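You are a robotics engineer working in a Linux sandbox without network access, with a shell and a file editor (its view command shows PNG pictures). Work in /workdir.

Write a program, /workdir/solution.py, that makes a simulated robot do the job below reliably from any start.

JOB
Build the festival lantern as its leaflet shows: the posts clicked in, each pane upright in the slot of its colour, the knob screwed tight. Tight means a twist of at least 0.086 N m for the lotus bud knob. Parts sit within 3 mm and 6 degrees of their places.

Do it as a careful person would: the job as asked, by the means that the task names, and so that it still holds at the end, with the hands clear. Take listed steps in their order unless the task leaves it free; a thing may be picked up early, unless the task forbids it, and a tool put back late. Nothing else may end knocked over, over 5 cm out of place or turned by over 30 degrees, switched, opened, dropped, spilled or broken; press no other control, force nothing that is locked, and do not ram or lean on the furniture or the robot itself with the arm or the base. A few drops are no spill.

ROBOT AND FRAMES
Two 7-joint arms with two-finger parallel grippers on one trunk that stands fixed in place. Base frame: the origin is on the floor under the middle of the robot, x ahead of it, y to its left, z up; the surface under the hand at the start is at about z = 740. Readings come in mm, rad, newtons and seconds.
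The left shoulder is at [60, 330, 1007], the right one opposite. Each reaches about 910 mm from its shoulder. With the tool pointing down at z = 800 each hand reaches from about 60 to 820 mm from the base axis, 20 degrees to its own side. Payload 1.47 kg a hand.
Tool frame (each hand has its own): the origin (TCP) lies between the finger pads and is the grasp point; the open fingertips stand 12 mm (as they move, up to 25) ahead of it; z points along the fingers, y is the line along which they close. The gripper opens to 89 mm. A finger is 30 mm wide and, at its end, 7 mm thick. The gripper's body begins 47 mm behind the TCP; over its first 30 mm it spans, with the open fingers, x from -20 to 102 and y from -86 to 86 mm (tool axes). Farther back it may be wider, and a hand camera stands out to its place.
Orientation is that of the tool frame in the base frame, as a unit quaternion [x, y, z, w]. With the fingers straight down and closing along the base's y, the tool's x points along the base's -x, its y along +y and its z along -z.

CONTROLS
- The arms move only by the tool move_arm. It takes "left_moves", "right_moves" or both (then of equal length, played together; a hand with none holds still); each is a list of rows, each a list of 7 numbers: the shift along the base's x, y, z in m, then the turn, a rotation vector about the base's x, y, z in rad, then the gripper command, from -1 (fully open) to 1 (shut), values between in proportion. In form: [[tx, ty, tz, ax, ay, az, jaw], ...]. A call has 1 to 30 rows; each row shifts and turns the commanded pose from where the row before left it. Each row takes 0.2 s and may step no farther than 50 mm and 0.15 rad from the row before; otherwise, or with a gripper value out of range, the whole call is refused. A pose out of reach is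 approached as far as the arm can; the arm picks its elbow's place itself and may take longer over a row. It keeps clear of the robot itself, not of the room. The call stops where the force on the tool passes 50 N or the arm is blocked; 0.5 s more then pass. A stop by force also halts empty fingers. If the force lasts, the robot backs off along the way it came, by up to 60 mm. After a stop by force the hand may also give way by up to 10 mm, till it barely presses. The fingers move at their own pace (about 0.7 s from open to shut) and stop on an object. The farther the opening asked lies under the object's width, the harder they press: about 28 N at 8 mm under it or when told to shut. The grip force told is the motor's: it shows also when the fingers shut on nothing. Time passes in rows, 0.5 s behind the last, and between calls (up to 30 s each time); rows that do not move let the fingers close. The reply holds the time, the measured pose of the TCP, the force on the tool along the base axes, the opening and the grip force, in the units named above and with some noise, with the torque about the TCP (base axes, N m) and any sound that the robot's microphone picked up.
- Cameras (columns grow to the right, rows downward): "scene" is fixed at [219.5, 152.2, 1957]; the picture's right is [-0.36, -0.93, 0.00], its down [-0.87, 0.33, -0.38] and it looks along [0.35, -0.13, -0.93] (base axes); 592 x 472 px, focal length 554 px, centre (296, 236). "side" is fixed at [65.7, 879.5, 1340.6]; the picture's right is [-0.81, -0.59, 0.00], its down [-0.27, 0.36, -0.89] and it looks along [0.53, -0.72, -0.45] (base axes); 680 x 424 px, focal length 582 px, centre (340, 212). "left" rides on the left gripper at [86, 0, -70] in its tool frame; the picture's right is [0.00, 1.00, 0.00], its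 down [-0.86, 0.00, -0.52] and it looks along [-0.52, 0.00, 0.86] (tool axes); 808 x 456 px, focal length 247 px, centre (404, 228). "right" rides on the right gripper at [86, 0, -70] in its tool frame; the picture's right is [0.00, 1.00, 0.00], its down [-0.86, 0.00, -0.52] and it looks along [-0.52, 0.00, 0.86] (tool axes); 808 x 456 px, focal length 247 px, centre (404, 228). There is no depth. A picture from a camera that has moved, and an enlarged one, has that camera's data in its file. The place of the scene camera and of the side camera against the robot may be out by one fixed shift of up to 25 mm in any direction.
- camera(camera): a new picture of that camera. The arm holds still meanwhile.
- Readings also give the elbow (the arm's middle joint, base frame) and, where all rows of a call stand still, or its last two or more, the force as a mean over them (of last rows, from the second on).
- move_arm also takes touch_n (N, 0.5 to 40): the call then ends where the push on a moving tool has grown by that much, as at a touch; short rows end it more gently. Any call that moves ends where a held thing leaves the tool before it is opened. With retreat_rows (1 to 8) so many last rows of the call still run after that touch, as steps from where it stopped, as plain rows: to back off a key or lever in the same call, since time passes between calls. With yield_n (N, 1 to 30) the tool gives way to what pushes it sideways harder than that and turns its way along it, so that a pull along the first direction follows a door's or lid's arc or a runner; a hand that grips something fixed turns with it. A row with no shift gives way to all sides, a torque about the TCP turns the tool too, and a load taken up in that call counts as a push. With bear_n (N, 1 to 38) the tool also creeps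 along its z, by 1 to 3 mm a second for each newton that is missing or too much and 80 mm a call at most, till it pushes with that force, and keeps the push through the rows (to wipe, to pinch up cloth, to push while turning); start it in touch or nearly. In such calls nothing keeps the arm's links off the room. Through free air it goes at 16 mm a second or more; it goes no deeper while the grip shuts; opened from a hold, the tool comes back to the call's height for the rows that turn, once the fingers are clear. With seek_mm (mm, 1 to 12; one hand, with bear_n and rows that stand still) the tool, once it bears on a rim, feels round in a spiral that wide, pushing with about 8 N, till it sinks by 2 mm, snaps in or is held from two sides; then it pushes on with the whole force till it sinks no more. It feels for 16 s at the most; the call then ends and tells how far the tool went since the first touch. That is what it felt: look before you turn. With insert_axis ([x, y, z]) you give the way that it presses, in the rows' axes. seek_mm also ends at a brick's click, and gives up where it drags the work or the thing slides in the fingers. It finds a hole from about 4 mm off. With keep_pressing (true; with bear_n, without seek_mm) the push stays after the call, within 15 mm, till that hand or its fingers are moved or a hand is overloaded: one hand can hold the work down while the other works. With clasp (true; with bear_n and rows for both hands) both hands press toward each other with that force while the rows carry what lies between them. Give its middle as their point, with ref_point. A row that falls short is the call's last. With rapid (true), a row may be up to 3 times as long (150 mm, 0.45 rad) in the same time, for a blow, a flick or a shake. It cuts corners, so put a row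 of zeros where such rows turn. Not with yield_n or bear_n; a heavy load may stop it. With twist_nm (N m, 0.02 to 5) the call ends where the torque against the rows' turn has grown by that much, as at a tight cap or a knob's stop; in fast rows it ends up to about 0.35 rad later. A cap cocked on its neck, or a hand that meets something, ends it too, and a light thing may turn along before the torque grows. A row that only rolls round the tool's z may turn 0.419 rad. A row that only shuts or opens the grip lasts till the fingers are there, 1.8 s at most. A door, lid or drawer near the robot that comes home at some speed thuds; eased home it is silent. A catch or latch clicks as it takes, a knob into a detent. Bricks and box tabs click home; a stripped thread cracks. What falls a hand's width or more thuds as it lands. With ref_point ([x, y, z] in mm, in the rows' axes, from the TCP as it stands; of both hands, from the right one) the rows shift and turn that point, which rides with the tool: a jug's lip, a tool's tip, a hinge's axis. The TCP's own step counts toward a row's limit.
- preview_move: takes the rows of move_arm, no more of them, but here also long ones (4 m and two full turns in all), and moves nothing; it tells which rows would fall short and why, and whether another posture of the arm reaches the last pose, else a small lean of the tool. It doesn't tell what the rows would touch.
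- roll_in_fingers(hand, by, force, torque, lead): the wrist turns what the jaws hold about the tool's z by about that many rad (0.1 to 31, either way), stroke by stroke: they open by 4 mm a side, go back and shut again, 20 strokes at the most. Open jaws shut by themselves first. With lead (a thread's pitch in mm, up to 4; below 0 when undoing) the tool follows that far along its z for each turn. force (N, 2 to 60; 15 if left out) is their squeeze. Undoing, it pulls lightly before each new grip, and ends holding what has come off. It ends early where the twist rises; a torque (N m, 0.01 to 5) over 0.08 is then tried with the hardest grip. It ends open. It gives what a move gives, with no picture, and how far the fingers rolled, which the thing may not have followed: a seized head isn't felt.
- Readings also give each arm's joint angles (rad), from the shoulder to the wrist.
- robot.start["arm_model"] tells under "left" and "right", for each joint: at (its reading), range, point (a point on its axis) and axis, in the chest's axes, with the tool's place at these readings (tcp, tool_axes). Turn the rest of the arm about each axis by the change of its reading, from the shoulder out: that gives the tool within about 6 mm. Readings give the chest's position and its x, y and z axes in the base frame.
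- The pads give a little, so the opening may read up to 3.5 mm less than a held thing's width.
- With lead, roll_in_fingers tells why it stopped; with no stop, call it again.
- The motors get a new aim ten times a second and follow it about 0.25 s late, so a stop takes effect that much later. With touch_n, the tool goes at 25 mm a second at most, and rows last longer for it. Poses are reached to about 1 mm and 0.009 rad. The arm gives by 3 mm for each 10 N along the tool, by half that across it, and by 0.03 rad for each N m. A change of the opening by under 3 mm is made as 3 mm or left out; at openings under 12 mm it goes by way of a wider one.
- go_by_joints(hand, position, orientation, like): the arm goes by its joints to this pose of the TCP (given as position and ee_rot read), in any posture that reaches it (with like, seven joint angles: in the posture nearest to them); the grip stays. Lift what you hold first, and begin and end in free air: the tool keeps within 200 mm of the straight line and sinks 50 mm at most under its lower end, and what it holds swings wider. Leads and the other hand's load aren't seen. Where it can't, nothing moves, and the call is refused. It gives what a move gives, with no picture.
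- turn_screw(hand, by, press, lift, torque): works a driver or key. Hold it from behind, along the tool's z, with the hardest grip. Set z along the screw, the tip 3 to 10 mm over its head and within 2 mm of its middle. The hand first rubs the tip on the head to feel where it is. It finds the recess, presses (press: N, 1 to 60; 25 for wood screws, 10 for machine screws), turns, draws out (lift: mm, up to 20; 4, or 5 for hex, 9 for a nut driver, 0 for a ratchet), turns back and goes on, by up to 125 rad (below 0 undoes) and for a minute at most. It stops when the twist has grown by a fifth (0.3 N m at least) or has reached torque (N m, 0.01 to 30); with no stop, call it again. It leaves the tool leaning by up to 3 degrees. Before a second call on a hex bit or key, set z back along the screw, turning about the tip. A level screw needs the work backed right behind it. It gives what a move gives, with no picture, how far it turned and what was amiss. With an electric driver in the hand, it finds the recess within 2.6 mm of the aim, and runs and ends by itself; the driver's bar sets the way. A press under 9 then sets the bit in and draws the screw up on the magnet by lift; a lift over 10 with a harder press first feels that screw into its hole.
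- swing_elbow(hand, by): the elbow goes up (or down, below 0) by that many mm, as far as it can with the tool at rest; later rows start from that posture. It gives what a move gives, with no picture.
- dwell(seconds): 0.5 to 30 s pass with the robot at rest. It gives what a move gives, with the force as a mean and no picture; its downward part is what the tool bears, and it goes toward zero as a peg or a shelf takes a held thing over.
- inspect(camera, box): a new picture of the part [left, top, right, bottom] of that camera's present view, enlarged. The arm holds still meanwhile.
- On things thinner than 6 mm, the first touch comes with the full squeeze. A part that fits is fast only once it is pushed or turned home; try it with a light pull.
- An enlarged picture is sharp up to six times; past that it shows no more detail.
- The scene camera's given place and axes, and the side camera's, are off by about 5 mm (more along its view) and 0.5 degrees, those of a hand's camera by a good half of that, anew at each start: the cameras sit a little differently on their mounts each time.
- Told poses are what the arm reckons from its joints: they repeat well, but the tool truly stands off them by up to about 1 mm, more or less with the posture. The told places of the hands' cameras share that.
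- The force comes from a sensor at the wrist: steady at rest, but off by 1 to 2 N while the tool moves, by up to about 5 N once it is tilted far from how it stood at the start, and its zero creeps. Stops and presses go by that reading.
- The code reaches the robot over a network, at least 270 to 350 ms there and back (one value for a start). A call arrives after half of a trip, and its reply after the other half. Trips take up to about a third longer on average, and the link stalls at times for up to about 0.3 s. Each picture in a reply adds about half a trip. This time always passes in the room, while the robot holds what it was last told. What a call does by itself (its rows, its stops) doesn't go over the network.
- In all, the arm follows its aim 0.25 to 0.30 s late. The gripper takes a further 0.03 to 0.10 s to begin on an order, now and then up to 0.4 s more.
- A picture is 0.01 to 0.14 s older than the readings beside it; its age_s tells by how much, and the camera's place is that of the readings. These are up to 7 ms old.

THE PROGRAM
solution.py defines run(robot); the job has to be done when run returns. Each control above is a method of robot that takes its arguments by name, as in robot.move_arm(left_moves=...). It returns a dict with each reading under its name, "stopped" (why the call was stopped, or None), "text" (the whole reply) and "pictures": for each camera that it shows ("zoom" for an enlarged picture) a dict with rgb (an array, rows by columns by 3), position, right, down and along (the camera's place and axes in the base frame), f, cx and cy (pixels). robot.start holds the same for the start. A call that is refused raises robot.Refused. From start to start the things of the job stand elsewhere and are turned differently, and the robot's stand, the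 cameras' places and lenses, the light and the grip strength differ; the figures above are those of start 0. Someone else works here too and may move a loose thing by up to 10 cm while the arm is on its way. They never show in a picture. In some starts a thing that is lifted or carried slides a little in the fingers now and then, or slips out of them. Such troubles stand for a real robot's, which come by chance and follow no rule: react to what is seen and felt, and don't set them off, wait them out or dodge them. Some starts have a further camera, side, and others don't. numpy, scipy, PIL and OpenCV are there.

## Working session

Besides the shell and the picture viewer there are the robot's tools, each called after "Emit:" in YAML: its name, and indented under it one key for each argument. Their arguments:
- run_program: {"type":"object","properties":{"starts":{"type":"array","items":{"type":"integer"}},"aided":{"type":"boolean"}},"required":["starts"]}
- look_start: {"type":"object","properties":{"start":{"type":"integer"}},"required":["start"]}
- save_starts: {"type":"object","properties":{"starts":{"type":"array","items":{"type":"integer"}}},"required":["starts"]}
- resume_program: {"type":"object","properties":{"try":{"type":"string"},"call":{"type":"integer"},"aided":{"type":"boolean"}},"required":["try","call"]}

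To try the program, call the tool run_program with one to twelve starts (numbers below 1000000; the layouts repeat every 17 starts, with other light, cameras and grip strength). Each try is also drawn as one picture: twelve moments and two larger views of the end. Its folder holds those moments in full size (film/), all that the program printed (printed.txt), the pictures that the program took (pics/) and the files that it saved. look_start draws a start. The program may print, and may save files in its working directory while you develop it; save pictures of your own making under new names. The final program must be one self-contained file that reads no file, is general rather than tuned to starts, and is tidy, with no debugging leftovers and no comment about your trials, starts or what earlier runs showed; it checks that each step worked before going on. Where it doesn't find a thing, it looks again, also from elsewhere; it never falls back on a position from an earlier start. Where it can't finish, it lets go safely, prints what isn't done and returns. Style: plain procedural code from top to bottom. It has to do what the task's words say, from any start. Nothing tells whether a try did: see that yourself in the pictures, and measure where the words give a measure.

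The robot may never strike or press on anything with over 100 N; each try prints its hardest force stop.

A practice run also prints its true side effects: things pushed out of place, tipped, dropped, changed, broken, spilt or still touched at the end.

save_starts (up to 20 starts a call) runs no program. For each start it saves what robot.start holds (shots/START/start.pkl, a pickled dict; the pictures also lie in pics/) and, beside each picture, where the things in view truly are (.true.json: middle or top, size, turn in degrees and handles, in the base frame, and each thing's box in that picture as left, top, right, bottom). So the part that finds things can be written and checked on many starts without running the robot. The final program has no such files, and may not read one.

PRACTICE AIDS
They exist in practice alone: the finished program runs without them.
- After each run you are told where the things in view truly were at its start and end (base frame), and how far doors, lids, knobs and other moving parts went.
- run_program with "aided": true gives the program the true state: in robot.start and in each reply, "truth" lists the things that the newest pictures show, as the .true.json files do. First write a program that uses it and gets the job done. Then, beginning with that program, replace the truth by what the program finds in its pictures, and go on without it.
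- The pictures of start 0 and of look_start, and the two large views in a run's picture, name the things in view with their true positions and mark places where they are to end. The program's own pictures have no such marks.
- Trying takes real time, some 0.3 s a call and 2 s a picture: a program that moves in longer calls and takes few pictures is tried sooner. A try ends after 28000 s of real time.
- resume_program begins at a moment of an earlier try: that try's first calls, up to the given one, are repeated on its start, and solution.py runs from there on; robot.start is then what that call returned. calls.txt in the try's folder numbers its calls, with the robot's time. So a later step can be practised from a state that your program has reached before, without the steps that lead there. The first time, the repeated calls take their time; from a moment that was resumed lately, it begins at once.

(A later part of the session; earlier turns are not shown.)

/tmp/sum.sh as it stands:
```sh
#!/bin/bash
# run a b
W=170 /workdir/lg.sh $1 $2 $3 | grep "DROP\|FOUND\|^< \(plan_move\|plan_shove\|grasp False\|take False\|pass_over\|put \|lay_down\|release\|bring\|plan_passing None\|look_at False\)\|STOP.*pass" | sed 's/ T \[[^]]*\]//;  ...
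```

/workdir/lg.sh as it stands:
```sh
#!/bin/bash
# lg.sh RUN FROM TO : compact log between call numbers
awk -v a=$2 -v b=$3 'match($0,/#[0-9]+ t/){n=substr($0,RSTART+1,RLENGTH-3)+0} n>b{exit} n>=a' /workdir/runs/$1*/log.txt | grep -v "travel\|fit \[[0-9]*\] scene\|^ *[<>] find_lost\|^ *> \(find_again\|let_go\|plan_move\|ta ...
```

View /workdir/v/a.png

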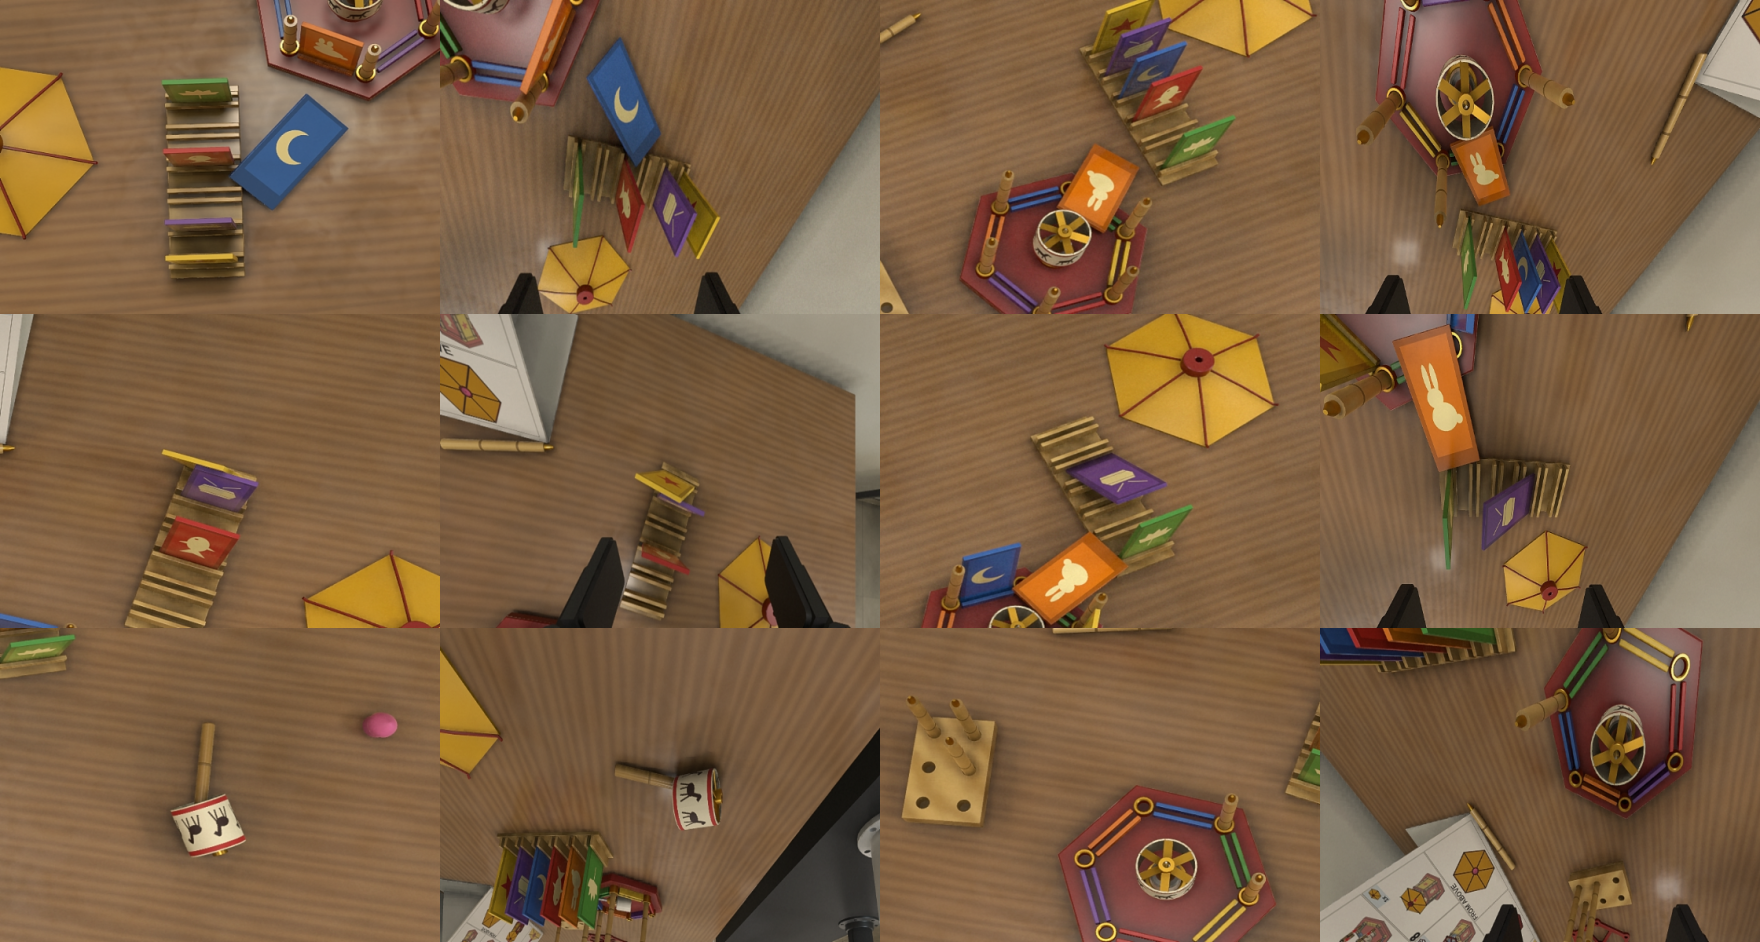

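```bash
cd /workdir; cat dev/drop.py; sed -n '1,/^def hand_boxes/p' src/30_arm.py
```

```text
# ======== dev: drop things on purpose to practise the recovery (aided runs give the truth)
_D = {}
_KIND = {'lamp': 'lamp', 'drum': 'drum', 'post': 'post', 'pane': 'pane', 'knob': 'knob', 'frame': 'frame', 'roof': 'roof'}
def _truth(thing):
    seen = {}
    for c in fixed_cameras():
        for t in STATE['robot'].camera(camera=c).get('truth') or []: seen[(t['name'], tuple(np.round(t['centre'])))] = t
    key = thing['colour'] if thing['kind'] == 'pane' else thing['kind']
    return [f"{t['name']} {t['centre']} yaw {t['yaw']} tilt {t['tilt']}" for t in seen.values() if thing['kind'] in t['name'] and (thing['kind'] != 'post' or abs(t['centre'][2] - 813) > 2.5 and abs(t['centre'][2] - 826) > 1.5) and (thing['kind'] != 'pane' or t['tilt'] > 9 or t['centre'][2] < 802)]
_play = play
def play(hand, poses, **options):
    if not _D:
        g = _D['rng'] = np.random.default_rng(int(STATE['first views']['scene']['told'][0][0] * 100) % 9999 + globals().get('DROP_SEED', 0))
        _D['left'] = {k: g.random() < p for k, p in globals().get('DROP_P', {'lamp': .6, 'drum': .6, 'knob': .4, 'frame': .3, 'roof': .3}).items()}
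        _D['left'].update({f'post {k}': True for k in g.permutation(6)[:globals().get('DROP_POSTS', 2)] + 1}); _D['left'].update({f'pane {k}': True for k in g.permutation(6)[:globals().get('DROP_PANES', 3)] + 1})
    held = riders(hand)
    if not (held and len(poses) >= 7 and not options and _D['left'].get(held[0]['name'])): return _play(hand, poses, **options)
    thing = held[0]; _D['left'][thing['name']] = False; k = int(_D['rng'].integers(1, min(len(poses) - 4, 12)))
    jaw = lambda w: float(np.clip(1 - 2 * w / OPEN, -1, 1)); rows = []
    for i, (position, axes) in enumerate(poses[:k + 3]):
        aim = STATE['aim'][hand]
        rows.append([*((position - aim[0]) / 1000).tolist(), *turn_of(axes @ aim[1].T).round(6).tolist(), jaw(STATE['opening'][hand] if i < k else thing['grip']['width'] + 14)]); STATE['aim'][hand] = position, axes
    note(STATE['robot'].move_arm(**{hand + '_moves': rows})); STATE['robot'].dwell(seconds=1.5); _play(hand, [STATE['aim'][hand]])
    STATE['stopped'] = 'the held thing left the tool'; _D['last'] = thing['name']
    log('DROP', thing['name'], 'at', middle_of(thing), 'TRUTH', _truth(thing)); print(f"DROP {thing['name']}", end=' ')
    return False
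_ff = find_fallen
def find_fallen(thing):
    r = _ff(thing); log('FOUND', r, thing['name'], middle_of(thing), 'z', thing['pose'][1][:, 2] * 100, thing['host'], 'askew', is_askew(thing), 'TRUTH', _truth(thing)); return r
def _lenient(name):
    f = globals()[name]
    def g(thing, *a):
        top = not _L['d']; r = f(thing, *a)
        if top and not r and thing['kind'] in ('post', 'pane'):
            if thing['host'] in HANDS: lay_down(thing)
            set_pose(thing, (vec(2000, 0, 740), LEVEL)); thing.update(host='base' if thing['kind'] == 'post' else 'nowhere', lost=False, kind='gone'); return True
        return r
    globals()[name] = g
_lenient('bring'); _lenient('set_pane')
# ---------------------------------------------------------------- the arms' reach and bulk

def tool_pose(hand):
    return vec(*STATE[hand + "_position"]), Rotation.from_quat(STATE[hand + "_ee_rot"]).as_matrix()


def other_hand(hand):
    return HANDS[1 - HANDS.index(hand)]


def shoulder(hand):
    return STATE["model"][hand]["point"][0]


def read_arm_model(start):
    """Brings the arms' joints from the chest's axes into the base frame."""
    chest = vec(*start["chest position"]), np.array(start["chest axes"], float).T
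    STATE["model"] = {}
    for hand in HANDS:
        told = {key: np.array(value, float) for key, value in start["arm_model"][hand].items()}
        STATE["model"][hand] = {
            "at": told["at"], "range": told["range"], "point": carry(chest, told["point"]),
            "axis": unit(told["axis"] @ chest[1].T),
            "tool": compose(chest, (told["tcp"], told["tool_axes"].T))}


def arm_links(hand, joints):
    """For rows of joint angles: the joints' points and axes, the tool's position and axes."""
    model = STATE["model"][hand]
    shift, axes = np.zeros((len(joints), 3)), np.tile(LEVEL, (len(joints), 1, 1))
    points, directions = [], []
    for point, axis, angle in zip(model["point"], model["axis"], (joints - model["at"]).T):
        points.append(shift + axes @ point)
        directions.append(axes @ axis)
        axes = axes @ turn(np.outer(angle, axis))
        shift = points[-1] - axes @ point
    return (np.stack(points, 1), np.stack(directions, 1),
            shift + axes @ model["tool"][0], axes @ model["tool"][1])


def split_axes(hand, pose):
    """The arm's bearing, the tool's lean as seen along that bearing, and its roll."""
    bearing = heading(pose[0] - 247 * pose[1][:, 2] - shoulder(hand))
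    axes = spin(-bearing) @ pose[1]
    lean = align(-UP, axes[:, 2])
    return bearing, turn_of(lean), heading(lean.T @ axes[:, 0])


def postures(hand, poses):
    """Joint angles with the elbow up for each pose, and the strain: over 1 it is out of reach."""
    model, side = STATE["model"][hand], SIDE[hand]
    positions, axes = np.array([p[0] for p in poses]), np.array([p[1] for p in poses])
    rest = []
    for pose in poses:
        bearing, lean, roll = split_axes(hand, pose)
        rest.append([-side * bearing, 0.5, 0, 1.6, 0, max(1.1 + lean[1], 0.3), side * roll])
    joints = np.array(rest)
    for _ in range(16):
        points, directions, position, now = arm_links(hand, joints)
        error = np.c_[(positions - position) / 300, turn_of(axes @ now.transpose(0, 2, 1))]
        jacobian = np.concatenate([np.cross(directions, position[:, None] - points) / 300,
                                   directions], 2) * vec(1, 1, 0.4, 1, 1, 1, 1)[:, None]
        step = jacobian @ np.linalg.solve(jacobian.transpose(0, 2, 1) @ jacobian
                                          + 0.001 * np.eye(6), error[..., None])
        step = step[..., 0] * vec(1, 1, 0.4, 1, 1, 1, 1)
        joints += step / np.maximum(np.abs(step).max(1, keepdims=True) / 0.4, 1)
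        joints[:, 3] = np.maximum(joints[:, 3], 0.45)
    room = np.minimum(joints - model["range"][:, 0], model["range"][:, 1] - joints).min(1)
    stretch = norm(points[:, 4] - points[:, 0])
    strain = np.max([(stretch - 546) / 100, (330 - stretch) / 100, (0.75 - room) / 0.55], 0)
    return joints, np.maximum(strain, 0) + 2 * (norm(error) > 0.006)


def arm_balls(hand, joints):
    """For rows of joint angles: the middles and radii of balls that cover forearm and wrist."""
    points, directions, position, axes = arm_links(hand, joints)
    elbow, wrist, outward = points[:, 3], points[:, 4], SIDE[hand] * directions[:, 5]
    middles = [elbow + t * (wrist - elbow) for t in np.linspace(0, 1, 7)]
    middles += [wrist + 62 * outward, wrist + 50 * outward + 0.2 * (elbow - wrist)]
    middles += [position - back * axes[:, :, 2] for back in (160, 200, 240, 275)]
    return np.stack(middles, 1), vec(62, 56, 52, 50, 48, 48, 48, 42, 42, 44, 45, 46, 46)


def fingertip(width):
    """How far the fingers' ends stand ahead of the TCP at this opening."""
    return math.sqrt(55 ** 2 - (width / 2 - 9) ** 2) - 30


def hand_boxes(width):
```

```bash
cd /workdir; sed -i 's/^def find_fallen(thing):/def find_fallen(thing, *a):/; s/r = _ff(thing);/r = _ff(thing, *a);/' dev/drop.py; C=90 /tmp/sum.sh 028_start5 522 1041; W=150 ./lg.sh 028_start5 560 660 | sed 's/ T \[[^]]*\]//' | grep -v "find_again\|scene" | head -90
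```

```text
DROP pane 5 at [605 -128 986] T ['hare pane [607, -72, 753] yaw 180 tilt 89'];put False ;FOUND True pane 5 [606 -72 752] z [1 100 2] None a True T ['hare pane [607, -72, 753] yaw ;plan_move None ;plan_shove [right [621 -150 772] [0 73 0]];FOUND True pane 5 [612 -61 742] z [8 99 0 ] None a False T ['hare pane [613, -61, 742] yaw;plan_move None ;plan_shove [left [627 21 765] [-0 -73 0]];FOUND True pane 5 [611 -88 742] z [9 99 -0 ] None a False T ['hare pane [611, -88, 742] ya;plan_move None ;plan_shove [left [594 -167 769] [27 67 0 ]];FOUND True pane 5 [620 -33 742] z [8 99 -0 ] None a False T ['hare pane [621, -32, 742] ya;plan_move None ;plan_shove [left [600 54 765] [27 -67 0 ]] ;FOUND True pane 5 [628 -89 742] z [6 99 0 ] None a False T ['hare pane [629, -89, 742] yaw;plan_move [None right grip90/59 3 3] ;pass_over True;2 put False;put False ;lay_down None ;FOUND True pane 5 [522 465 742] z [40 -91 0 ] None a False T ['hare pane [521, 465, 742] y;plan_move [None left grip90/59 3 3] ;pass_over True ;put False;put False ;put True ;release True ;plan_move [@base right grip0/5 0 3] ;put False;put True ;release True ;plan_move [@base right grip0/5 0 3] ;put False;put True;release True ;plan_move [@base right grip0/5 0 3] ;put False;put True;release True ;bring False;plan_move [@base right grip0/5 0 0] ;
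#562 t1286 r27 [621.1 -150.6 838.6] F [-0.4 -0.2 0. ] w 0.0 18.1 
#563 t1287 r2 [622.5 -150.2 788.3] F [-0.1 -0.1 0.5] w 0.0 18.3 
#564 t1288 r1 [620.9 -150.2 787.8] F [-0.5 -0.3 0.1] w 0.0 18.8 
#565 t1289 r1 [622.4 -149.5 787.1] F [-0.6 0.1 0. ] w 0.0 18.6 
#566 t1290 r1 T4 [621.1 -150. 772.3] F [-0.8 0.1 0.2] w 0.0 18.3 
#567 t1294 r15 T4 [621.4 -76.6 772.2] F [-0.5 -0.2 -0.3] w 0.0 18.5 
#568 t1296 r2 [620.5 -77.3 837.2] F [-0.7 0. -0.5] w 0.0 18.6 
< shove None (24s)
> find_fallen pane 5
> look_round [606.5 -13.3 740. ]
#570 t1304 r29 [419.3 -699.7 1041.9] F [-0.6 -0.1 0. ] w 0.0 18.6 
#571 t1305 r1 [419.9 -699.3 1040.4] F [-0.3 -0.1 -0.2] w 0.0 18.4 
#574 t1312 r27 [545.9 -48. 991.1] F [-0.3 -0.2 -0.6] w 88.8 0.0 
#576 t1320 r30 [589.8 -81.9 990.9] F [-0.6 -0.2 0. ] w 88.8 0.1 
#577 t1320 r1 [589.4 -81.2 990.5] F [-0.8 0. 0.1] w 88.8 0.0 
#579 t1326 r18 [617.5 -82.2 990.7] F [-0.8 0.1 -0.2] w 88.8 0.0 
#581 t1331 r22 [419.2 -699.8 1041. ] F [-0.3 -0.2 0.5] w 88.8 0.1 
#582 t1336 l18 [644.3 182.8 990.4] F [-0.1 0.1 -0.2] w 88.4 0.1 
#584 t1340 l12 [566.4 44.3 990.7] F [0. 0. -0.2] w 88.4 0.1 
#586 t1346 l22 [419.9 699.8 1041.5] F [0.1 -0.5 0. ] w 88.4 0.1 
#587 t1347 l1 [420.6 700.1 1040. ] F [0.1 -0.2 -0.2] w 88.4 0.1 
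< find_fallen True (64s)
FOUND True pane 5 [612.6 -61.1 742.5] z [8. 99.7 0. ] None askew False TRUTH ['hare pane [613.0, -61.0, 742.0] yaw 176.0 tilt 90']
< plan_move None 
> shove pane 5
> plan_shove pane 5
< plan_shove [left [627.6 21.9 765.8] [-0. -73. 0.]] (8s)
#590 t1392 l29 [627.6 20.7 832.5] F [0. 0. -0.2] w 0.0 22.0 
#591 t1394 l1 [627.8 22.5 831.6] F [0.3 0. 0. ] w 0.0 21.7 
#592 t1395 l2 [628.1 21.7 780.6] F [0. -0.3 -0.1] w 0.0 21.8 
#593 t1396 l1 T4 [627.4 22.3 765.7] F [0.2 -0.1 -0.2] w 0.0 21.4 
#594 t1399 l15 T4 [627.2 -8.7 767.7] F [-0.1 -0.4 0. ] w 0.0 21.5 STOP8 the force on the tool changed 
#595 t1400 l2 [626.5 -8.1 831.2] F [0.1 0.1 -0.5] w 0.0 22.3 
< shove None (8s)
> find_fallen pane 5
> look_round [612.3 -85.6 740. ]
#597 t1408 l30 [419.5 700.2 1037.1] F [0.1 -0.1 0.1] w 0.0 22.6 
#598 t1409 l1 [420.5 700. 1039.5] F [0.2 0. -0.2] w 0.0 22.1 
#601 t1415 r18 [587.5 -150.9 992.1] F [-0.5 -0.3 0. ] w 88.8 0.2 
#602 t1416 r1 [588.4 -151.3 989.9] F [-0.5 -0.1 0. ] w 88.8 0.0 
#604 t1423 r28 [562.6 -36.2 993.1] F [-0.6 -0.1 -0.2] w 88.8 0.0 
#605 t1424 r1 [562.3 -36.1 990.1] F [-0.7 -0.1 0.2] w 88.8 0.1 
#607 t1431 r29 [547. -59.4 993.3] F [-1.1 -0.2 -0.4] w 88.8 0.0 
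#608 t1432 r1 [546.8 -59.3 989.8] F [-1.1 0.1 -0.3] w 88.8 0.0 
#610 t1439 r27 [419.7 -700.1 1042.2] F [-0.2 0.1 -0.3] w 88.8 0.0 
#611 t1440 r1 [420. -699.5 1039.8] F [-0.7 -0.2 0.1] w 88.8 0.0 
#612 t1441 go_by_joints r0 [419.8 -699.6 1040.1] F [-0.4 -0.6 0.3] w 88.8 0.1 
#613 t1447 l21 [666.2 107.8 987.6] F [0. 0.3 0.1] w 88.8 0.0 
#614 t1448 l1 [667.3 106.8 989.5] F [-0.1 0. 0. ] w 88.8 0.1 
#616 t1452 l14 [631.7 -17.8 987.3] F [-0.2 0.2 -0.1] w 88.8 0.1 
#617 t1453 l1 [631.8 -17.5 989.1] F [0. 0.3 0. ] w 88.8 0.0 
#619 t1460 l25 [419.9 700.7 1038.1] F [0.1 -0.2 -0.1] w 88.8 0.0 
#620 t1460 l1 [420.6 700.5 1039. ] F [0. 0.2 -0.1] w 88.8 0.1 
< find_fallen True (69s)
FOUND True pane 5 [611. -88.4 742.5] z [9.5 99.5 -0. ] None askew False TRUTH ['hare pane [611.0, -88.0, 742.0] yaw 175.0 tilt 90']
< plan_move None 
> shove pane 5
> plan_shove pane 5
< plan_shove [left [594.3 -167.8 769.4] [27.9 67.4 0. ]] (7s)
#623 t1506 l30 [646.4 -58.9 846.9] F [0. 0.1 -0.2] w 0.0 19.4 
#624 t1507 l4 [602.6 -147.3 827.7] F [0.2 -0.1 0.1] w 0.0 18.2 
#625 t1509 l1 [603.5 -147.3 830.7] F [0.1 0. 0.2] w 0.0 19.2 
#626 t1510 l2 [597.3 -162.4 784. ] F [0.3 0.1 0.4] w 0.0 19.2 
#627 t1511 l1 [595.8 -162.4 783.6] F [0. 0.1 0. ] w 0.0 18.9 
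#628 t1512 l1 T4 [594.1 -167.7 769.1] F [0. 0.3 -0.1] w 0.0 18.4 
#629 t1516 l15 T4 [622.8 -99.9 769.5] F [0.1 0.2 -0.1] w 0.0 18.9 
#630 t1517 l2 [631. -79.6 829.9] F [0.1 -0.1 -0.4] w 0.0 19.0 
< shove None (7s)
> find_fallen pane 5
> look_round [633.7 -34.1 740. ]
#632 t1526 l30 [442.1 687. 1031.3] F [0.4 0. -0.1] w 0.0 19.0 
#633 t1527 l2 [420.7 700.1 1037.7] F [0.3 0.1 -0.1] w 0.0 18.4 
#634 t1528 l1 [421.2 700.1 1039.6] F [0.2 0. 0. ] w 0.0 19.1 
#637 t1534 r21 [613.9 -100.9 989.8] F [-0.5 0.2 -0.2] w 88.8 0.1 
#639 t1541 r28 [567.6 -12.2 990. ] F [-0.5 -0.4 0.2] w 88.8 0.1 
#641 t1546 r15 [571.6 -66.6 990. ] F [-0.4 0. 0. ] w 88.8 0.0 
#643 t1552 r22 [419.7 -700.9 1040.2] F [-0.5 -0.1 -0.1] w 88.8 0.0 
#644 t1557 l19 [673.4 162.7 988. ] F [-0.1 0.2 0. ] w 88.8 0.1 
#645 t1558 l1 [673.3 162.8 989.3] F [-0.1 0.3 0. ] w 88.8 0.1 
#647 t1565 l30 [456.2 6.9 988.3] F [0.3 0.2 0.1] w 88.8 0.0 
#648 t1567 l4 [437.1 -0.1 987.7] F [0.1 -0.2 0.2] w 88.8 0.1 
#649 t1568 l1 [437.1 -1.4 989.8] F [0.2 -0.1 0. ] w 88.8 0.1 
#651 t1575 l27 [420.4 701.1 1037. ] F [0. 0. 0.1] w 88.8 0.0 
#652 t1576 l1 [421.1 700.1 1039.6] F [0.1 0. 0. ] w 88.8 0.0 
< find_fallen True (68s)
FOUND True pane 5 [620.5 -33. 742.5] z [8.3 99.7 -0. ] None askew False TRUTH ['hare pane [621.0, -32.0, 742.0] yaw 175.0 tilt 90']
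< plan_move None 
> shove pane 5
> plan_shove pane 5
< plan_shove [left [600.7 54.1 765.8] [27.9 -67.4 0. ]] 
```

```bash
cd /workdir; W=150 ./lg.sh 028_start5 695 790 | sed 's/ T \[[^]]*\]//' | grep -v "find_again\|scene" | head -120 | cut -c1-125
```

```text
#695 t1744 l1 [573.9 98.1 1001.5] F [0.2 0.2 0.1] w 16.4 0.0 
#696 t1747 l2 T5 [545.3 46.4 990.1] F [-0.3 0.2 -0.1] w 16.4 0.1 
#697 t1748 l1 [545.4 46.3 989.8] F [-0.1 0. 0.3] w 5.2 25.1 
< grasp True 
#698 t1750 r1 [500. -40.5 992.7] F [0. -0.4 0.4] w 74.0 0.1 
#699 t1751 r2 [499.2 -52.8 1057.4] F [-0.6 -0.3 0.5] w 74.0 0.1 
#700 t1756 r20 [419.3 -701. 1041.5] F [0. -0.2 0. ] w 74.0 0.2 
#701 t1757 r1 [419.4 -700.3 1040.1] F [-0.1 -0.1 0.2] w 74.0 0.1 
< pass_over True (4s)
> put pane 5 @base 3.14
#702 t1761 l17 [530.5 10.4 1017.9] F [0.1 0. -0.1] w 4.8 25.3 
#703 t1762 l1 [530.5 10.5 1019. ] F [0.2 -0.1 0. ] w 4.8 25.7 
> watch right pane 5 @base
#704 t1766 r13 [483.3 -305.9 931.1] F [-0.5 -0.3 0.3] w 88.8 0.0 
< watch True 
> join pane 5 @base 0.00 [right]
fit [1967, 1968, 1969] left pane 5 [530.9 11.3 905.7] yaw 143.8 z [-0.1 -0.2] moved [0.2 0.2 0.2] 1.3deg ev 0.91 0.68 728
fit [1967, 1968, 1969] left base [490.5 -45.8 740. ] yaw -34.8 z [0.1 -0.1] moved [0.5 0.3 0. ] 0.2deg ev 0.85 0.68 1179
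fit [1970, 1971, 1972] left pane 5 [531. 11.3 905.8] yaw 143.8 z [-0.1 -0.2] moved [0.3 0.1 0.2] 1.3deg ev 0.91 0.68 725
fit [1970, 1971, 1972] left base [490.4 -45.7 740. ] yaw -34.8 z [0.1 -0.2] moved [-0. 0.1 0. ] 0.1deg ev 0.86 0.67 1179
< look_at_joint True 
> insert pane 5 @base 0.00
#708 t1769 l1 [529.9 10.6 1018.9] F [-0.1 0.2 -0.1] w 4.8 25.3 
#709 t1776 l4 T5 [530.1 10.6 895.3] F [0.3 0. 0.5] w 4.8 25.1 STOP4 the force on the tool changed 
< insert False 
< join False 
#710 t1777 l4 [530.1 10.8 1018.8] F [0.2 0. -0.3] w 4.8 25.0 
#711 t1781 r13 [419.4 -700.9 1041.7] F [-0.1 -0.2 0. ] w 88.8 0.1 
#712 t1782 r1 [419.2 -699.3 1040.2] F [-0.4 -0.1 0. ] w 88.8 0.1 
#713 t1783 l2 [530. 10.9 1019.7] F [0. 0. -0.1] w 4.8 25.7 
> watch right pane 5 @base
#714 t1787 r15 [495.6 -217.1 1021.6] F [-0.4 -0.1 -0.5] w 88.8 0.1 
#715 t1788 r1 [497.8 -217.2 1020.4] F [-0.4 0.2 0.1] w 88.8 0.0 
< watch True 
> join pane 5 @base 0.00 [right]
fit [1973, 1974, 1975] left pane 5 [531.2 12. 906.3] yaw 145.0 z [-0.2 -0.3] moved [0.4 1.1 0. ] 0.4deg ev 0.93 0.57 695
fit [1973, 1974, 1975] left base [490.8 -45.5 739.8] yaw -34.8 z [0.1 -0.1] moved [0.3 0.3 -0.2] 0.2deg ev 0.88 0.68 1163
fit [1976, 1977, 1978] left pane 5 [531.5 11.7 906.4] yaw 145.4 z [-0.2 -0.3] moved [0. 1.2 0.1] 0.3deg ev 0.92 0.53 713
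fit [1976, 1977, 1978] left base [490.7 -45.3 739.6] yaw -34.8 z [0.2 -0.2] moved [-0. 0.2 -0.2] 0.1deg ev 0.89 0.67 1167
< look_at_joint True 
> insert pane 5 @base 0.00
#719 t1797 l4 T5 [530. 10.1 895.4] F [0. -0.1 0.4] w 4.8 25.6 STOP4 the force on the tool changed 
< insert False 
< join False 
#720 t1799 l4 [529.9 9.5 1019.1] F [0.1 -0.2 -0.4] w 4.8 25.2 
#721 t1803 r15 [419. -701.2 1042. ] F [-0.6 -0.4 0.1] w 88.8 0.1 
#722 t1804 r1 [419.1 -699.8 1039.8] F [-0.2 -0.2 0. ] w 88.8 0.1 
#723 t1805 l2 [529.6 10.6 1019.1] F [0.2 -0.2 -0.4] w 4.8 25.4 
> watch right pane 5 @base
#724 t1812 r30 [487.5 -330.6 1105.5] F [-0.3 0.2 0.2] w 88.8 0.0 
#725 t1814 r3 [483.6 -306.5 1109.9] F [-0.3 -0.1 0.4] w 88.8 0.1 
#726 t1815 r1 [485.2 -305.6 1109.6] F [-0.2 -0.2 -0.1] w 88.8 0.0 
< watch True 
> join pane 5 @base 0.00 [right]
fit [1979, 1980, 1981] left pane 5 [529.5 12.3 905.6] yaw 145.1 z [0.1 -0.1] moved [-0.1 0.2 0. ] 0.4deg ev 0.88 0.47 683
fit [1979, 1980, 1981] left base [490.7 -45.5 739.9] yaw -34.7 z [0.1 -0.1] moved [-0.1 0. -0.1] 0.2deg ev 0.86 0.67 1187
fit [1982, 1983, 1984] left pane 5 [529.5 12.3 905.6] yaw 145.2 z [0.2 -0.1] moved [0.6 -0.2 0. ] 0.3deg ev 0.89 0.47 683
fit [1982, 1983, 1984] left base [490.6 -45.3 739.7] yaw -34.7 z [0.2 -0.2] moved [-0.1 0.2 -0.2] 0.1deg ev 0.86 0.67 1190
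< look_at_joint True 
> insert pane 5 @base 0.00
#730 t1824 l4 T5 [530.8 9.4 895.1] F [0.1 -0.2 0.4] w 4.8 25.0 STOP4 the force on the tool changed 
< insert False 
< join False 
#731 t1825 l4 [530.5 9.7 1019. ] F [0.3 -0.3 -0.6] w 4.8 25.4 
< put False (4s)
> put_back pane 5 [@None]
> put pane 5 @None 0.00
#732 t1832 r30 [430.9 -677.8 1043.8] F [-0.1 0.3 0.1] w 88.8 0.2 
#733 t1834 r3 [419.1 -701.1 1039.1] F [0.2 0. 0. ] w 88.8 0.1 
#734 t1835 r1 [418.9 -700.5 1039.6] F [-0.4 -0.2 -0.2] w 88.8 0.0 
< put False (4s)
> put pane 5 @rack 0.00
< put False 
> lay_down pane 5
#735 t1844 l20 [494.3 525.1 878.8] F [0.1 -0.1 0. ] w 4.8 25.7 
#736 t1847 l12 T3 [495.3 525.4 853.5] F [-0.2 0.1 0.3] w 4.8 25.6 STOP4 the force on the tool changed 
#737 t1848 l1 [495.4 525.4 853.5] F [0.1 0.2 0. ] w 26.8 0.0 
#738 t1849 l2 [494.3 525. 917.8] F [0.2 0.1 -0.3] w 26.8 0.0 
< lay_down None 
< put_back None (5s)
> find_fallen pane 5
> look_round [494.1 526.3 740. ]
#740 t1853 l10 [419. 699.4 1039.4] F [0.2 0. -0.1] w 26.8 0.2 
#741 t1855 go_by_joints l0 [419.7 700.5 1039.9] F [0.2 0.1 0. ] w 26.8 0.0 
#744 t1859 l12 [494.9 596.1 990.7] F [0.3 0.1 -0.1] w 88.4 0.0 
#746 t1865 l22 [525.6 462.8 990.8] F [0.5 -0.1 0.1] w 88.4 0.2 
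#748 t1869 l14 [505. 325.8 990.5] F [0.2 -0.1 0.3] w 88.4 0.0 
#750 t1876 l25 [420.6 699.5 1041.2] F [0.4 0.1 -0.1] w 88.4 0.1 
< find_fallen True (23s)
FOUND True pane 5 [522.1 465.7 742.5] z [40.7 -91.3 0. ] None askew False TRUTH ['hare pane [521.0, 465.0, 742.0] yaw -156.0 
< plan_move [None left grip90/59 3.14 3.14] 
> grasp pane 5 left grip90/59 3.14
#753 t1904 l18 [515.8 480.1 828.7] F [0.3 0.2 -0.1] w 73.6 0.0 
fit [2107] left pane 5 [497.6 519.8 742.6] yaw 23.9 z [23.2 -52.4] moved [0.5 0.1 0.1] 0.1deg ev 0.97 0.51 310
< look_at True 
#755 t1905 l1 [514.9 481.6 823.2] F [0.5 0.1 -0.1] w 73.6 0.0 
#756 t1909 l2 T5 [514.2 481.3 762.7] F [0.2 0. 0.1] w 73.6 0.1 
#757 t1910 l1 [514.2 481.2 763. ] F [0.1 0.1 0.2] w 59.2 22.2 
< grasp True 
#758 t1911 l1 T6 [514.3 481.1 775.1] F [0.1 0. -0.3] w 59.2 22.6 
< take True 
> pass_over pane 5 @base
> plan_passing pane 5 @base []
< plan_passing [[511.7 18.8 997. ] grip0/5 0.00] 
#759 t1918 l23 [511.8 18.2 998.2] F [0. 0.2 -0.1] w 59.2 22.2 
> grasp pane 5 right grip0/5 0.00
#760 t1924 r28 [574.3 -105.5 1002.5] F [-0.2 0.2 0. ] w 16.8 0.2 
#761 t1925 r1 [574.2 -105. 1002.7] F [-0.1 -0.4 -0.6] w 16.8 0.0 
fit [2108, 2109] right pane 5 [493. 50.2 969.7] yaw 26.9 z [26.3 -49.8] moved [0.2 -0.5 -0.7] 0.4deg ev 0.97 0.53 586
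fit [2110, 2111] right pane 5 [493. 50.2 969.7] yaw 26.9 z [26.3 -49.8] moved [0.2 -0.3 0.2] 0.4deg ev 0.97 0.53 586
< look_at True 
#764 t1928 r1 [573.8 -101.6 1001.5] F [-0.2 -0.1 -0.2] w 16.8 0.1 
#765 t1931 r2 T5 [544.7 -48.3 991.1] F [-0.1 -0.1 -0.1] w 16.8 0.0 
#766 t1932 r1 [544.6 -48.4 990.9] F [-0.4 -0.2 0. ] w 5.2 25.6 
< grasp True 
#767 t1934 l1 [511.8 18.3 998.2] F [0.1 0.3 -0.1] w 74.0 0.1 
#768 t1936 l2 [511. 30.8 1060.9] F [0.2 0. 0.1] w 74.0 0.1 
#769 t1941 l20 [420.3 698.9 1040.5] F [0.2 0. -0.1] w 74.0 0.1 
< pass_over True 
> put pane 5 @base 3.14
```

```bash
cd /workdir; C=80 /tmp/sum.sh 028_start3 824 1500; echo; C=80 /tmp/sum.sh 028_start5 1170 1524; echo; grep "^END rack" runs/028_start3/log.txt; grep -n "fit.* rack \[" runs/028_start3/log.txt | awk '{print}' | sed 's/fit \[[^]]*\]//; s/  */ /g' | cut -c1-110 | tail -40 | awk 'NR%3==0'
```

```text
put False;put True;release True ;plan_move [@rack right grip-1/59 3 3] ;put True;release True ;plan_move [@base right grip15/5 0 3] ;put False;put True;release True ;plan_move [@base right grip0/5 0 3] ;put False;put True;release True ;plan_move [@base right grip0/5 0 3] ;put False;put True;release True ;plan_move [@base right grip0/5 0 3] ;grasp False ;take False ;plan_move [@base right grip0/5 0 3] ;put False;put True ;release True ;plan_move [@base right grip15/5 0 3] ;grasp False ;take False ;plan_move [@base right grip0/5 0 3] ;put False;put True;release True ;plan_move [@rack right grip-1/59 3 3] ;put True ;release True ;bring False;plan_move [@base right grip0/5 0 0] ;DROP pane 1 at [683 -196 973] T ['star pane [652, -124, 742] yaw -156 tilt 90'];put False ;FOUND True pane 1 [651 -124 742] z [-40 91 0 ] None a False T ['star pane [652, ;plan_move [None right grip90/59 0 0] ;grasp False ;take False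 ;plan_move [None right grip90/59 0 0] ;grasp False ;take False ;plan_move [None right grip90/59 0 0] ;grasp False ;take False ;plan_move [None right grip90/59 0 0] ;pass_over True ;put True ;release True ;bring True;plan_move [@base right grip0/5 0 0] ;put True;

4 put False;lay_down None ;FOUND True pane 1 [506 -552 742] z [94 -33 0 ] None a False T ['star pane [508, ;plan_move [None right grip90/59 3 3] ;grasp False ;take False ;plan_move [None right grip90/59 3 3] ;grasp False ;take False ;plan_move [None right grip90/59 3 3] ;grasp False ;take False ;plan_move [None right grip90/59 3 3] ;grasp False ;take False ;plan_move [None right grip90/59 3 3] ;grasp False ;take False ;plan_move [None right grip90/59 3 3] ;grasp False ;take False ;plan_move [None right grip90/59 3 3] ;grasp False ;take False ;plan_move [None right grip90/59 3 3] ;grasp False ;take False ;plan_move [None right grip90/59 3 3] ;grasp False ;take False ;bring False;plan_move [@base right grip0/5 0 3] ;

END rack [ 621.7 -233.6  740. ] yaw 85.3 z [ 0. -0.] None False None
3169: right rack [ 627.6 -233.5 740.1] yaw 85.4 z [0. 0.] moved [-0.7 -0.3 0.1] 0.2deg ev 0.91 0.45 752
3354: right rack [ 626.9 -233.6 739.9] yaw 85.4 z [0.1 0. ] moved [-0.8 0.1 -0.1] 0.1deg ev 0.74 0.37 1185
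3392: right rack [ 626.2 -233.7 740.6] yaw 85.4 z [0. 0.] moved [-0.4 0.2 0.6] 0.0deg ev 0.72 0.37 800
3431: scene rack [ 626.4 -233.1 740. ] yaw 86.0 z [-0. 0.] moved [-0.4 -0.3 -0. ] 0.3deg ev 0.77 0.40 346
3563: right rack [ 624.3 -234.1 739.8] yaw 85.4 z [0.1 0.1] moved [-0.2 -0.1 -0.3] 0.1deg ev 0.73 0.36 1177
3574: right rack [ 624.6 -233.8 739.9] yaw 85.2 z [0.1 0. ] moved [ 0.3 -0.1 -0.1] 0.1deg ev 0.85 0.41 773
3652: right rack [ 625.3 -232.8 739.6] yaw 85.1 z [-0.1 0. ] moved [-0.5 0.2 -0.4] 0.2deg ev 0.92 0.47 1184
3685: right rack [ 625.4 -232.8 739.4] yaw 85.2 z [-0. 0.] moved [ 0. 0. -0.6] 0.1deg ev 0.95 0.38 770
3811: scene rack [ 623.9 -232.5 739.7] yaw 85.0 z [ 0. -0.2] moved [-0. 0. 0.] 0.1deg ev 0.77 0.37 2738
4029: right rack [ 623.1 -233.5 739.8] yaw 84.8 z [0. 0.] moved [ 0.2 -0. -0.2] 0.0deg ev 0.89 0.39 400
4255: scene rack [ 617.6 -234. 740. ] yaw 83.8 z [-0. 0.] moved [-0.2 0.6 0. ] 0.3deg ev 0.13 0.06 400
4473: scene rack [ 626.9 -238.6 740. ] yaw 83.7 z [ 0. -0.] moved [ 0.1 -0. 0. ] 0.1deg ev 0.16 0.06 400
4559: scene rack [ 625.8 -234.6 740. ] yaw 86.7 z [-0. 0.] moved [ 0.1 -0. 0. ] 0.6deg ev 0.15 0.06 400
```

```bash
cd /workdir; sed -n 4029,4260p runs/028_start3/log.txt | grep -v "find_again\|scene\|> travel\|< travel True\|let_go" | sed 's/ T \[[^]]*\]//; s/stopped in row \([0-9]*\)[^:]*: \(.\{30\}\).*/STOP\1 \2/; s/  */ /g' | cut -c1-115 | head -70; ls runs/028_start3/*.png runs/028_start3/film | head -20; W=130 ./lg.sh 028_start5 1430 1445 | sed 's/ T \[[^]]*\]//' | head -30
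```

```text
 fit [1970] right rack [ 623.1 -233.5 739.8] yaw 84.8 z [0. 0.] moved [ 0.2 -0. -0.2] 0.0deg ev 0.89 0.39 400
 fit [1971] right pane 4 [ 605.5 -232.4 745.8] yaw 85.3 z [ 5.6 -0.4] moved [-0.2 0.3 -0. ] 0.5deg ev 0.95 0.70 331
 < look_at True 
 #1474 t3520 r1 [ 622.4 -233.5 919.3] F [ 1.4 0.6 -0.8] w 16.7 0.0 
 #1475 t3524 r2 {'touch_n': 5} [ 616.7 -233.8 859.2] F [ 1.2 0.4 -0.5] w 16.7 0.1 
 #1476 t3525 r1 [ 616.8 -233.8 859.4] F [ 1.8 0.4 -0.4] w 5.3 26.5 
 < grasp True 
 #1477 t3527 r1 {'touch_n': 6} [ 616.6 -233.7 886.6] F [ 1.4 0.3 -0.7] w 4.8 26.7 
 < take True 
 > put pane 4 @base 0.00
 #1478 t3533 r21 [ 493.3 -116.7 1019.6] F [ 1.5 0.3 -0.9] w 4.8 26.2 
 > watch left pane 4 @base
 #1479 t3538 l19 [ 588.7 93.5 1020.1] F [-1.3 3.7 0. ] w 88.9 0.1 
 < watch True 
 > join pane 4 @base 0.00 [left]
 > look_at_joint pane 4 @base [left]
 fit [1972, 1973, 1974] right pane 4 [ 493.7 -116.5 906.7] yaw 7.4 z [ 0.4 -0.2] moved [0.3 0.4 1.2] 0.1deg ev 0.74
 fit [1972, 1973, 1974] right base [485. -48. 739.9] yaw 7.8 z [ 0. -0.] moved [ 1. -0.8 -0.1] 0.1deg ev 0.80 0.67 
 fit [1975, 1976, 1977] right pane 4 [ 493.7 -116.7 907. ] yaw 7.6 z [ 0.1 -0.1] moved [1.1 0.3 0.6] 0.4deg ev 0.87
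 fit [1975, 1976, 1977] right base [485.3 -48.2 739.8] yaw 7.9 z [ 0.1 -0. ] moved [ 0.3 -0.2 -0. ] 0.1deg ev 0.80 
 < look_at_joint True 
 > insert pane 4 @base 0.00
 #1483 t3546 r4 {'touch_n': 5} [ 494.6 -116.6 889.9] F [ 1.5 0.6 -1.1] w 4.8 26.7 
 > look_at_joint pane 4 @base []
 fit [1978, 1979] right pane 4 [ 494.5 -116.2 777.6] yaw 7.6 z [ 0.2 -0.1] moved [-0.1 -0. 0. ] 0.2deg ev 0.97 0.40
 fit [1978, 1979] right base [485.7 -47.8 740. ] yaw 7.9 z [0.1 0. ] moved [0.4 0.4 0. ] 0.1deg ev 0.84 0.64 548
 < look_at_joint True 
 > enter pane 4 @base 0.00 [0. 0. 0.] [ 1.3 0.4 -0.8]
 #1486 t3549 r1 [ 494.8 -116.3 887.9] F [ 1.2 0.5 -0.9] w 4.8 26.2 
 #1487 t3550 r1 [ 494.8 -116.6 886. ] F [ 1.4 0.4 -1. ] w 4.8 26.8 
 #1488 t3551 r1 [ 495.8 -116.6 885.9] F [ 1.4 0.5 -1.1] w 4.8 26.3 
 #1489 t3552 r1 [ 495.7 -116.5 885.9] F [ 1.4 0.6 -1. ] w 4.8 26.4 
 #1490 t3553 r1 [ 494.5 -116.3 884.8] F [ 1.4 0.7 -1.1] w 4.8 26.5 
 #1491 t3554 r1 [ 495.7 -116.6 884.6] F [ 1.5 0.7 -1.2] w 4.8 26.6 
 #1492 t3555 r1 [ 495.6 -116.4 884.6] F [ 1.4 0.7 -1. ] w 4.8 26.3 
 #1493 t3556 r1 [ 494.6 -116.6 884.7] F [ 1.5 0.4 -1.1] w 4.8 26.6 
 #1494 t3558 r1 [ 494.8 -116.8 884.5] F [ 1.5 0.6 -1.2] w 4.8 25.9 
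 #1495 t3559 r1 [ 495.6 -116.4 883.4] F [ 1.5 0.5 -0.8] w 4.8 26.7 
 #1496 t3560 r1 [ 495.9 -116.8 882.4] F [ 1.2 0.5 -0.7] w 4.8 26.3 
 #1497 t3561 r1 [ 494.7 -116.8 881.4] F [ 1.5 0.6 -1. ] w 4.8 26.2 
 #1498 t3562 r1 [ 494.8 -116.8 879.2] F [ 1.4 0.4 -1.1] w 4.8 26.0 
 < enter True 
 > lower pane 4 @base
 #1499 t3564 r9 {'touch_n': 3} [ 495.2 -116.5 871.6] F [ 1.5 0.4 -0.5] w 4.8 26.1 STOP7 the force on the tool chang
 < lower True 
 < insert True 
 < join True 
 < put True (2s)
 > release pane 4 @base right
 > stand_free pane 4 right
 #1500 t3567 r6 [ 495.2 -116.6 871.6] F [ 1.5 0.6 -0.7] w 10.8 0.2 
 #1501 t3569 r6 [ 495.2 -116.6 871.6] F [ 1.3 0.6 -0.6] w 16.7 0.0 
 fit [1980] right pane 4 [ 495.9 -118.8 758. ] yaw 7.9 z [-0. 1.1] moved [ 0.5 -2.3 0. ] 1.1deg ev 0.96 0.24 129
 < stand_free None 
 #1503 t3571 r1 [ 495.2 -116.6 871.6] F [ 1.5 0.6 -0.6] w 16.7 0.0 
 #1504 t3572 r2 [ 495.1 -116.3 936.1] F [ 1.6 0.7 -1.2] w 16.7 0.1 
 > check_seat pane 4 @base
 > fit_seated pane 4 @base [view:right view:left]
 fit [1981, 1982] right base [485.9 -48.2 740.2] yaw 7.8 z [ 0.1 -0. ] moved [ 0.2 -0.4 0.2] 0.1deg ev 0.81 0.67 50
 fit [1981, 1982] right pane 4 [ 495.9 -116. 757.8] yaw 7.5 z [ 0. -0.4] moved [ 0.7 0.5 -0.2] 0.5deg ev 0.93 0.57 
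 < fit_seated True 
 < check_seat True 
 < release True 
< bring True (4s)
CHECKPOINT 1506 set_pane pane 2
CHECKPOINT 1506 bring pane 2
> bring pane 2 [@base]
 > find_lost
 < find_lost True 
 > plan_move pane 2 [@base]
runs/028_start3/film.png

runs/028_start3/film:
00_0s.png
01_653s.png
02_1241s.png
03_1706s.png
04_2282s.png
05_2725s.png
06_3283s.png
07_3399s.png
08_3614s.png
09_3781s.png
10_3818s.png
11_4225s.png
#1430 t3133 r12 T3 [464.4 -539.8 851.2] F [-0.8 -0.3 0.6] w 58.8 23.6 STOP4 the force on the tool changed 
#1431 t3134 r1 [464.4 -539.8 851.2] F [-0.7 -0.3 0.7] w 84.4 0.0 
#1432 t3135 r2 [464.4 -540.2 916. ] F [-0.8 -0.1 0. ] w 84.4 0.2 
< lay_down None 
< put_back None (12s)
> find_fallen pane 1
> look_round [441.1 -527.3 740. ]
#1434 t3139 r9 [419.9 -700.9 1039.8] F [-0.7 0.2 0. ] w 84.4 0.0 
#1437 t3146 r22 [437.7 -598.3 990. ] F [-0.8 0. 0.3] w 88.8 0.1 
#1439 t3152 r25 [354.8 -707.7 989.4] F [-1. 0.5 0.4] w 88.8 0.2 
#1441 t3160 r30 [516.4 -437.3 990.4] F [-0.4 -0.2 0. ] w 88.8 0.0 
#1442 t3162 r9 [537.9 -353.3 989.8] F [-0.5 0.2 0. ] w 88.8 0.1 
#1444 t3168 r24 [420.1 -701. 1040.2] F [-0.6 0.1 0.2] w 88.8 0.2 
< look_round [view:scene view:side view:right view:right view:right] 
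fit [2518, 2519, 2520, 2521, 2522] scene roof [705.6 -481.1 739.5] yaw 2.9 z [-0.1 0.1] moved [0.1 -0.6 0. ] 0.1deg ev 0.76 0.80 1
fit [2518, 2519, 2520, 2521, 2522] scene knob [495.6 -376.1 739.4] yaw -84.6 z [0.1 0.5] moved [0.6 0.3 0. ] 0.0deg ev 0.80 0.76 7
fit [2523, 2524, 2525, 2526, 2527] scene pane 1 [450.5 -533.6 738.3] yaw 71.1 z [54.2 -18.5] moved [-0.2 0.2 1.1] 1.0deg ev 0.60 0
fit [2523, 2524, 2525, 2526, 2527] scene roof [705.5 -481. 739.5] yaw 2.9 z [-0.1 0. ] moved [-0.1 0. 0. ] 0.1deg ev 0.74 0.80 153
fit [2528, 2529, 2530, 2531, 2532] scene pane 1 [450.6 -533.2 742.4] yaw 70.9 z [54.1 -18.8] moved [0.1 0.5 -0.1] 0.3deg ev 0.62 0
fit [2528, 2529, 2530, 2531, 2532] scene roof [705.5 -481. 739.7] yaw 2.9 z [-0.1 -0. ] moved [-0. 0. 0.2] 0.0deg ev 0.75 0.80 153
fit [2533, 2534, 2535, 2536, 2537] scene pane 1 [544.3 -535.7 736.7] yaw -9.6 z [-12.5 -55.5] moved [-0.2 -0.8 0.5] 0.8deg ev 0.39
fit [2533, 2534, 2535, 2536, 2537] scene roof [705.5 -481. 739.7] yaw 2.9 z [-0.1 -0.1] moved [0. 0. -0.] 0.1deg ev 0.75 0.80 1535
fit [2538, 2539, 2540, 2541, 2542] scene pane 1 [544. -536.2 742.7] yaw -10.9 z [-10.8 -56.3] moved [-0.3 -0.5 0.2] 0.3deg ev 0.40
fit [2538, 2539, 2540, 2541, 2542] scene roof [705.5 -481. 739.6] yaw 3.0 z [-0.1 -0.1] moved [-0. 0. -0.1] 0.0deg ev 0.75 0.80 15
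fit [2543, 2544, 2545, 2546, 2547] scene pane 1 [520.8 -603.9 748.2] yaw 162.8 z [18.4 54. ] moved [-0.1 0.2 -0.1] 0.6deg ev 0.38 
fit [2543, 2544, 2545, 2546, 2547] scene roof [705.6 -480.9 739.5] yaw 3.0 z [-0.1 -0.1] moved [0.1 0. -0. ] 0.0deg ev 0.75 0.80 1
fit [2548, 2549, 2550, 2551, 2552] scene pane 1 [520.2 -603.3 742.7] yaw 161.4 z [18.3 54.3] moved [-0.5 0.6 0.2] 0.6deg ev 0.43 0
fit [2548, 2549, 2550, 2551, 2552] scene roof [705.5 -480.9 739.4] yaw 2.9 z [-0.1 -0.2] moved [-0. 0.1 -0.1] 0.1deg ev 0.75 0.80 
fit [2553, 2554, 2555, 2556, 2557] scene pane 1 [428.8 -516.6 729. ] yaw 64.2 z [5.5 -13.7] moved [0.7 0.8 -0.5] 0.4deg ev 0.30 0.
fit [2553, 2554, 2555, 2556, 2557] scene roof [705.5 -480.9 739.5] yaw 2.9 z [-0.1 -0.2] moved [0. 0. 0.] 0.0deg ev 0.76 0.80 1535
```

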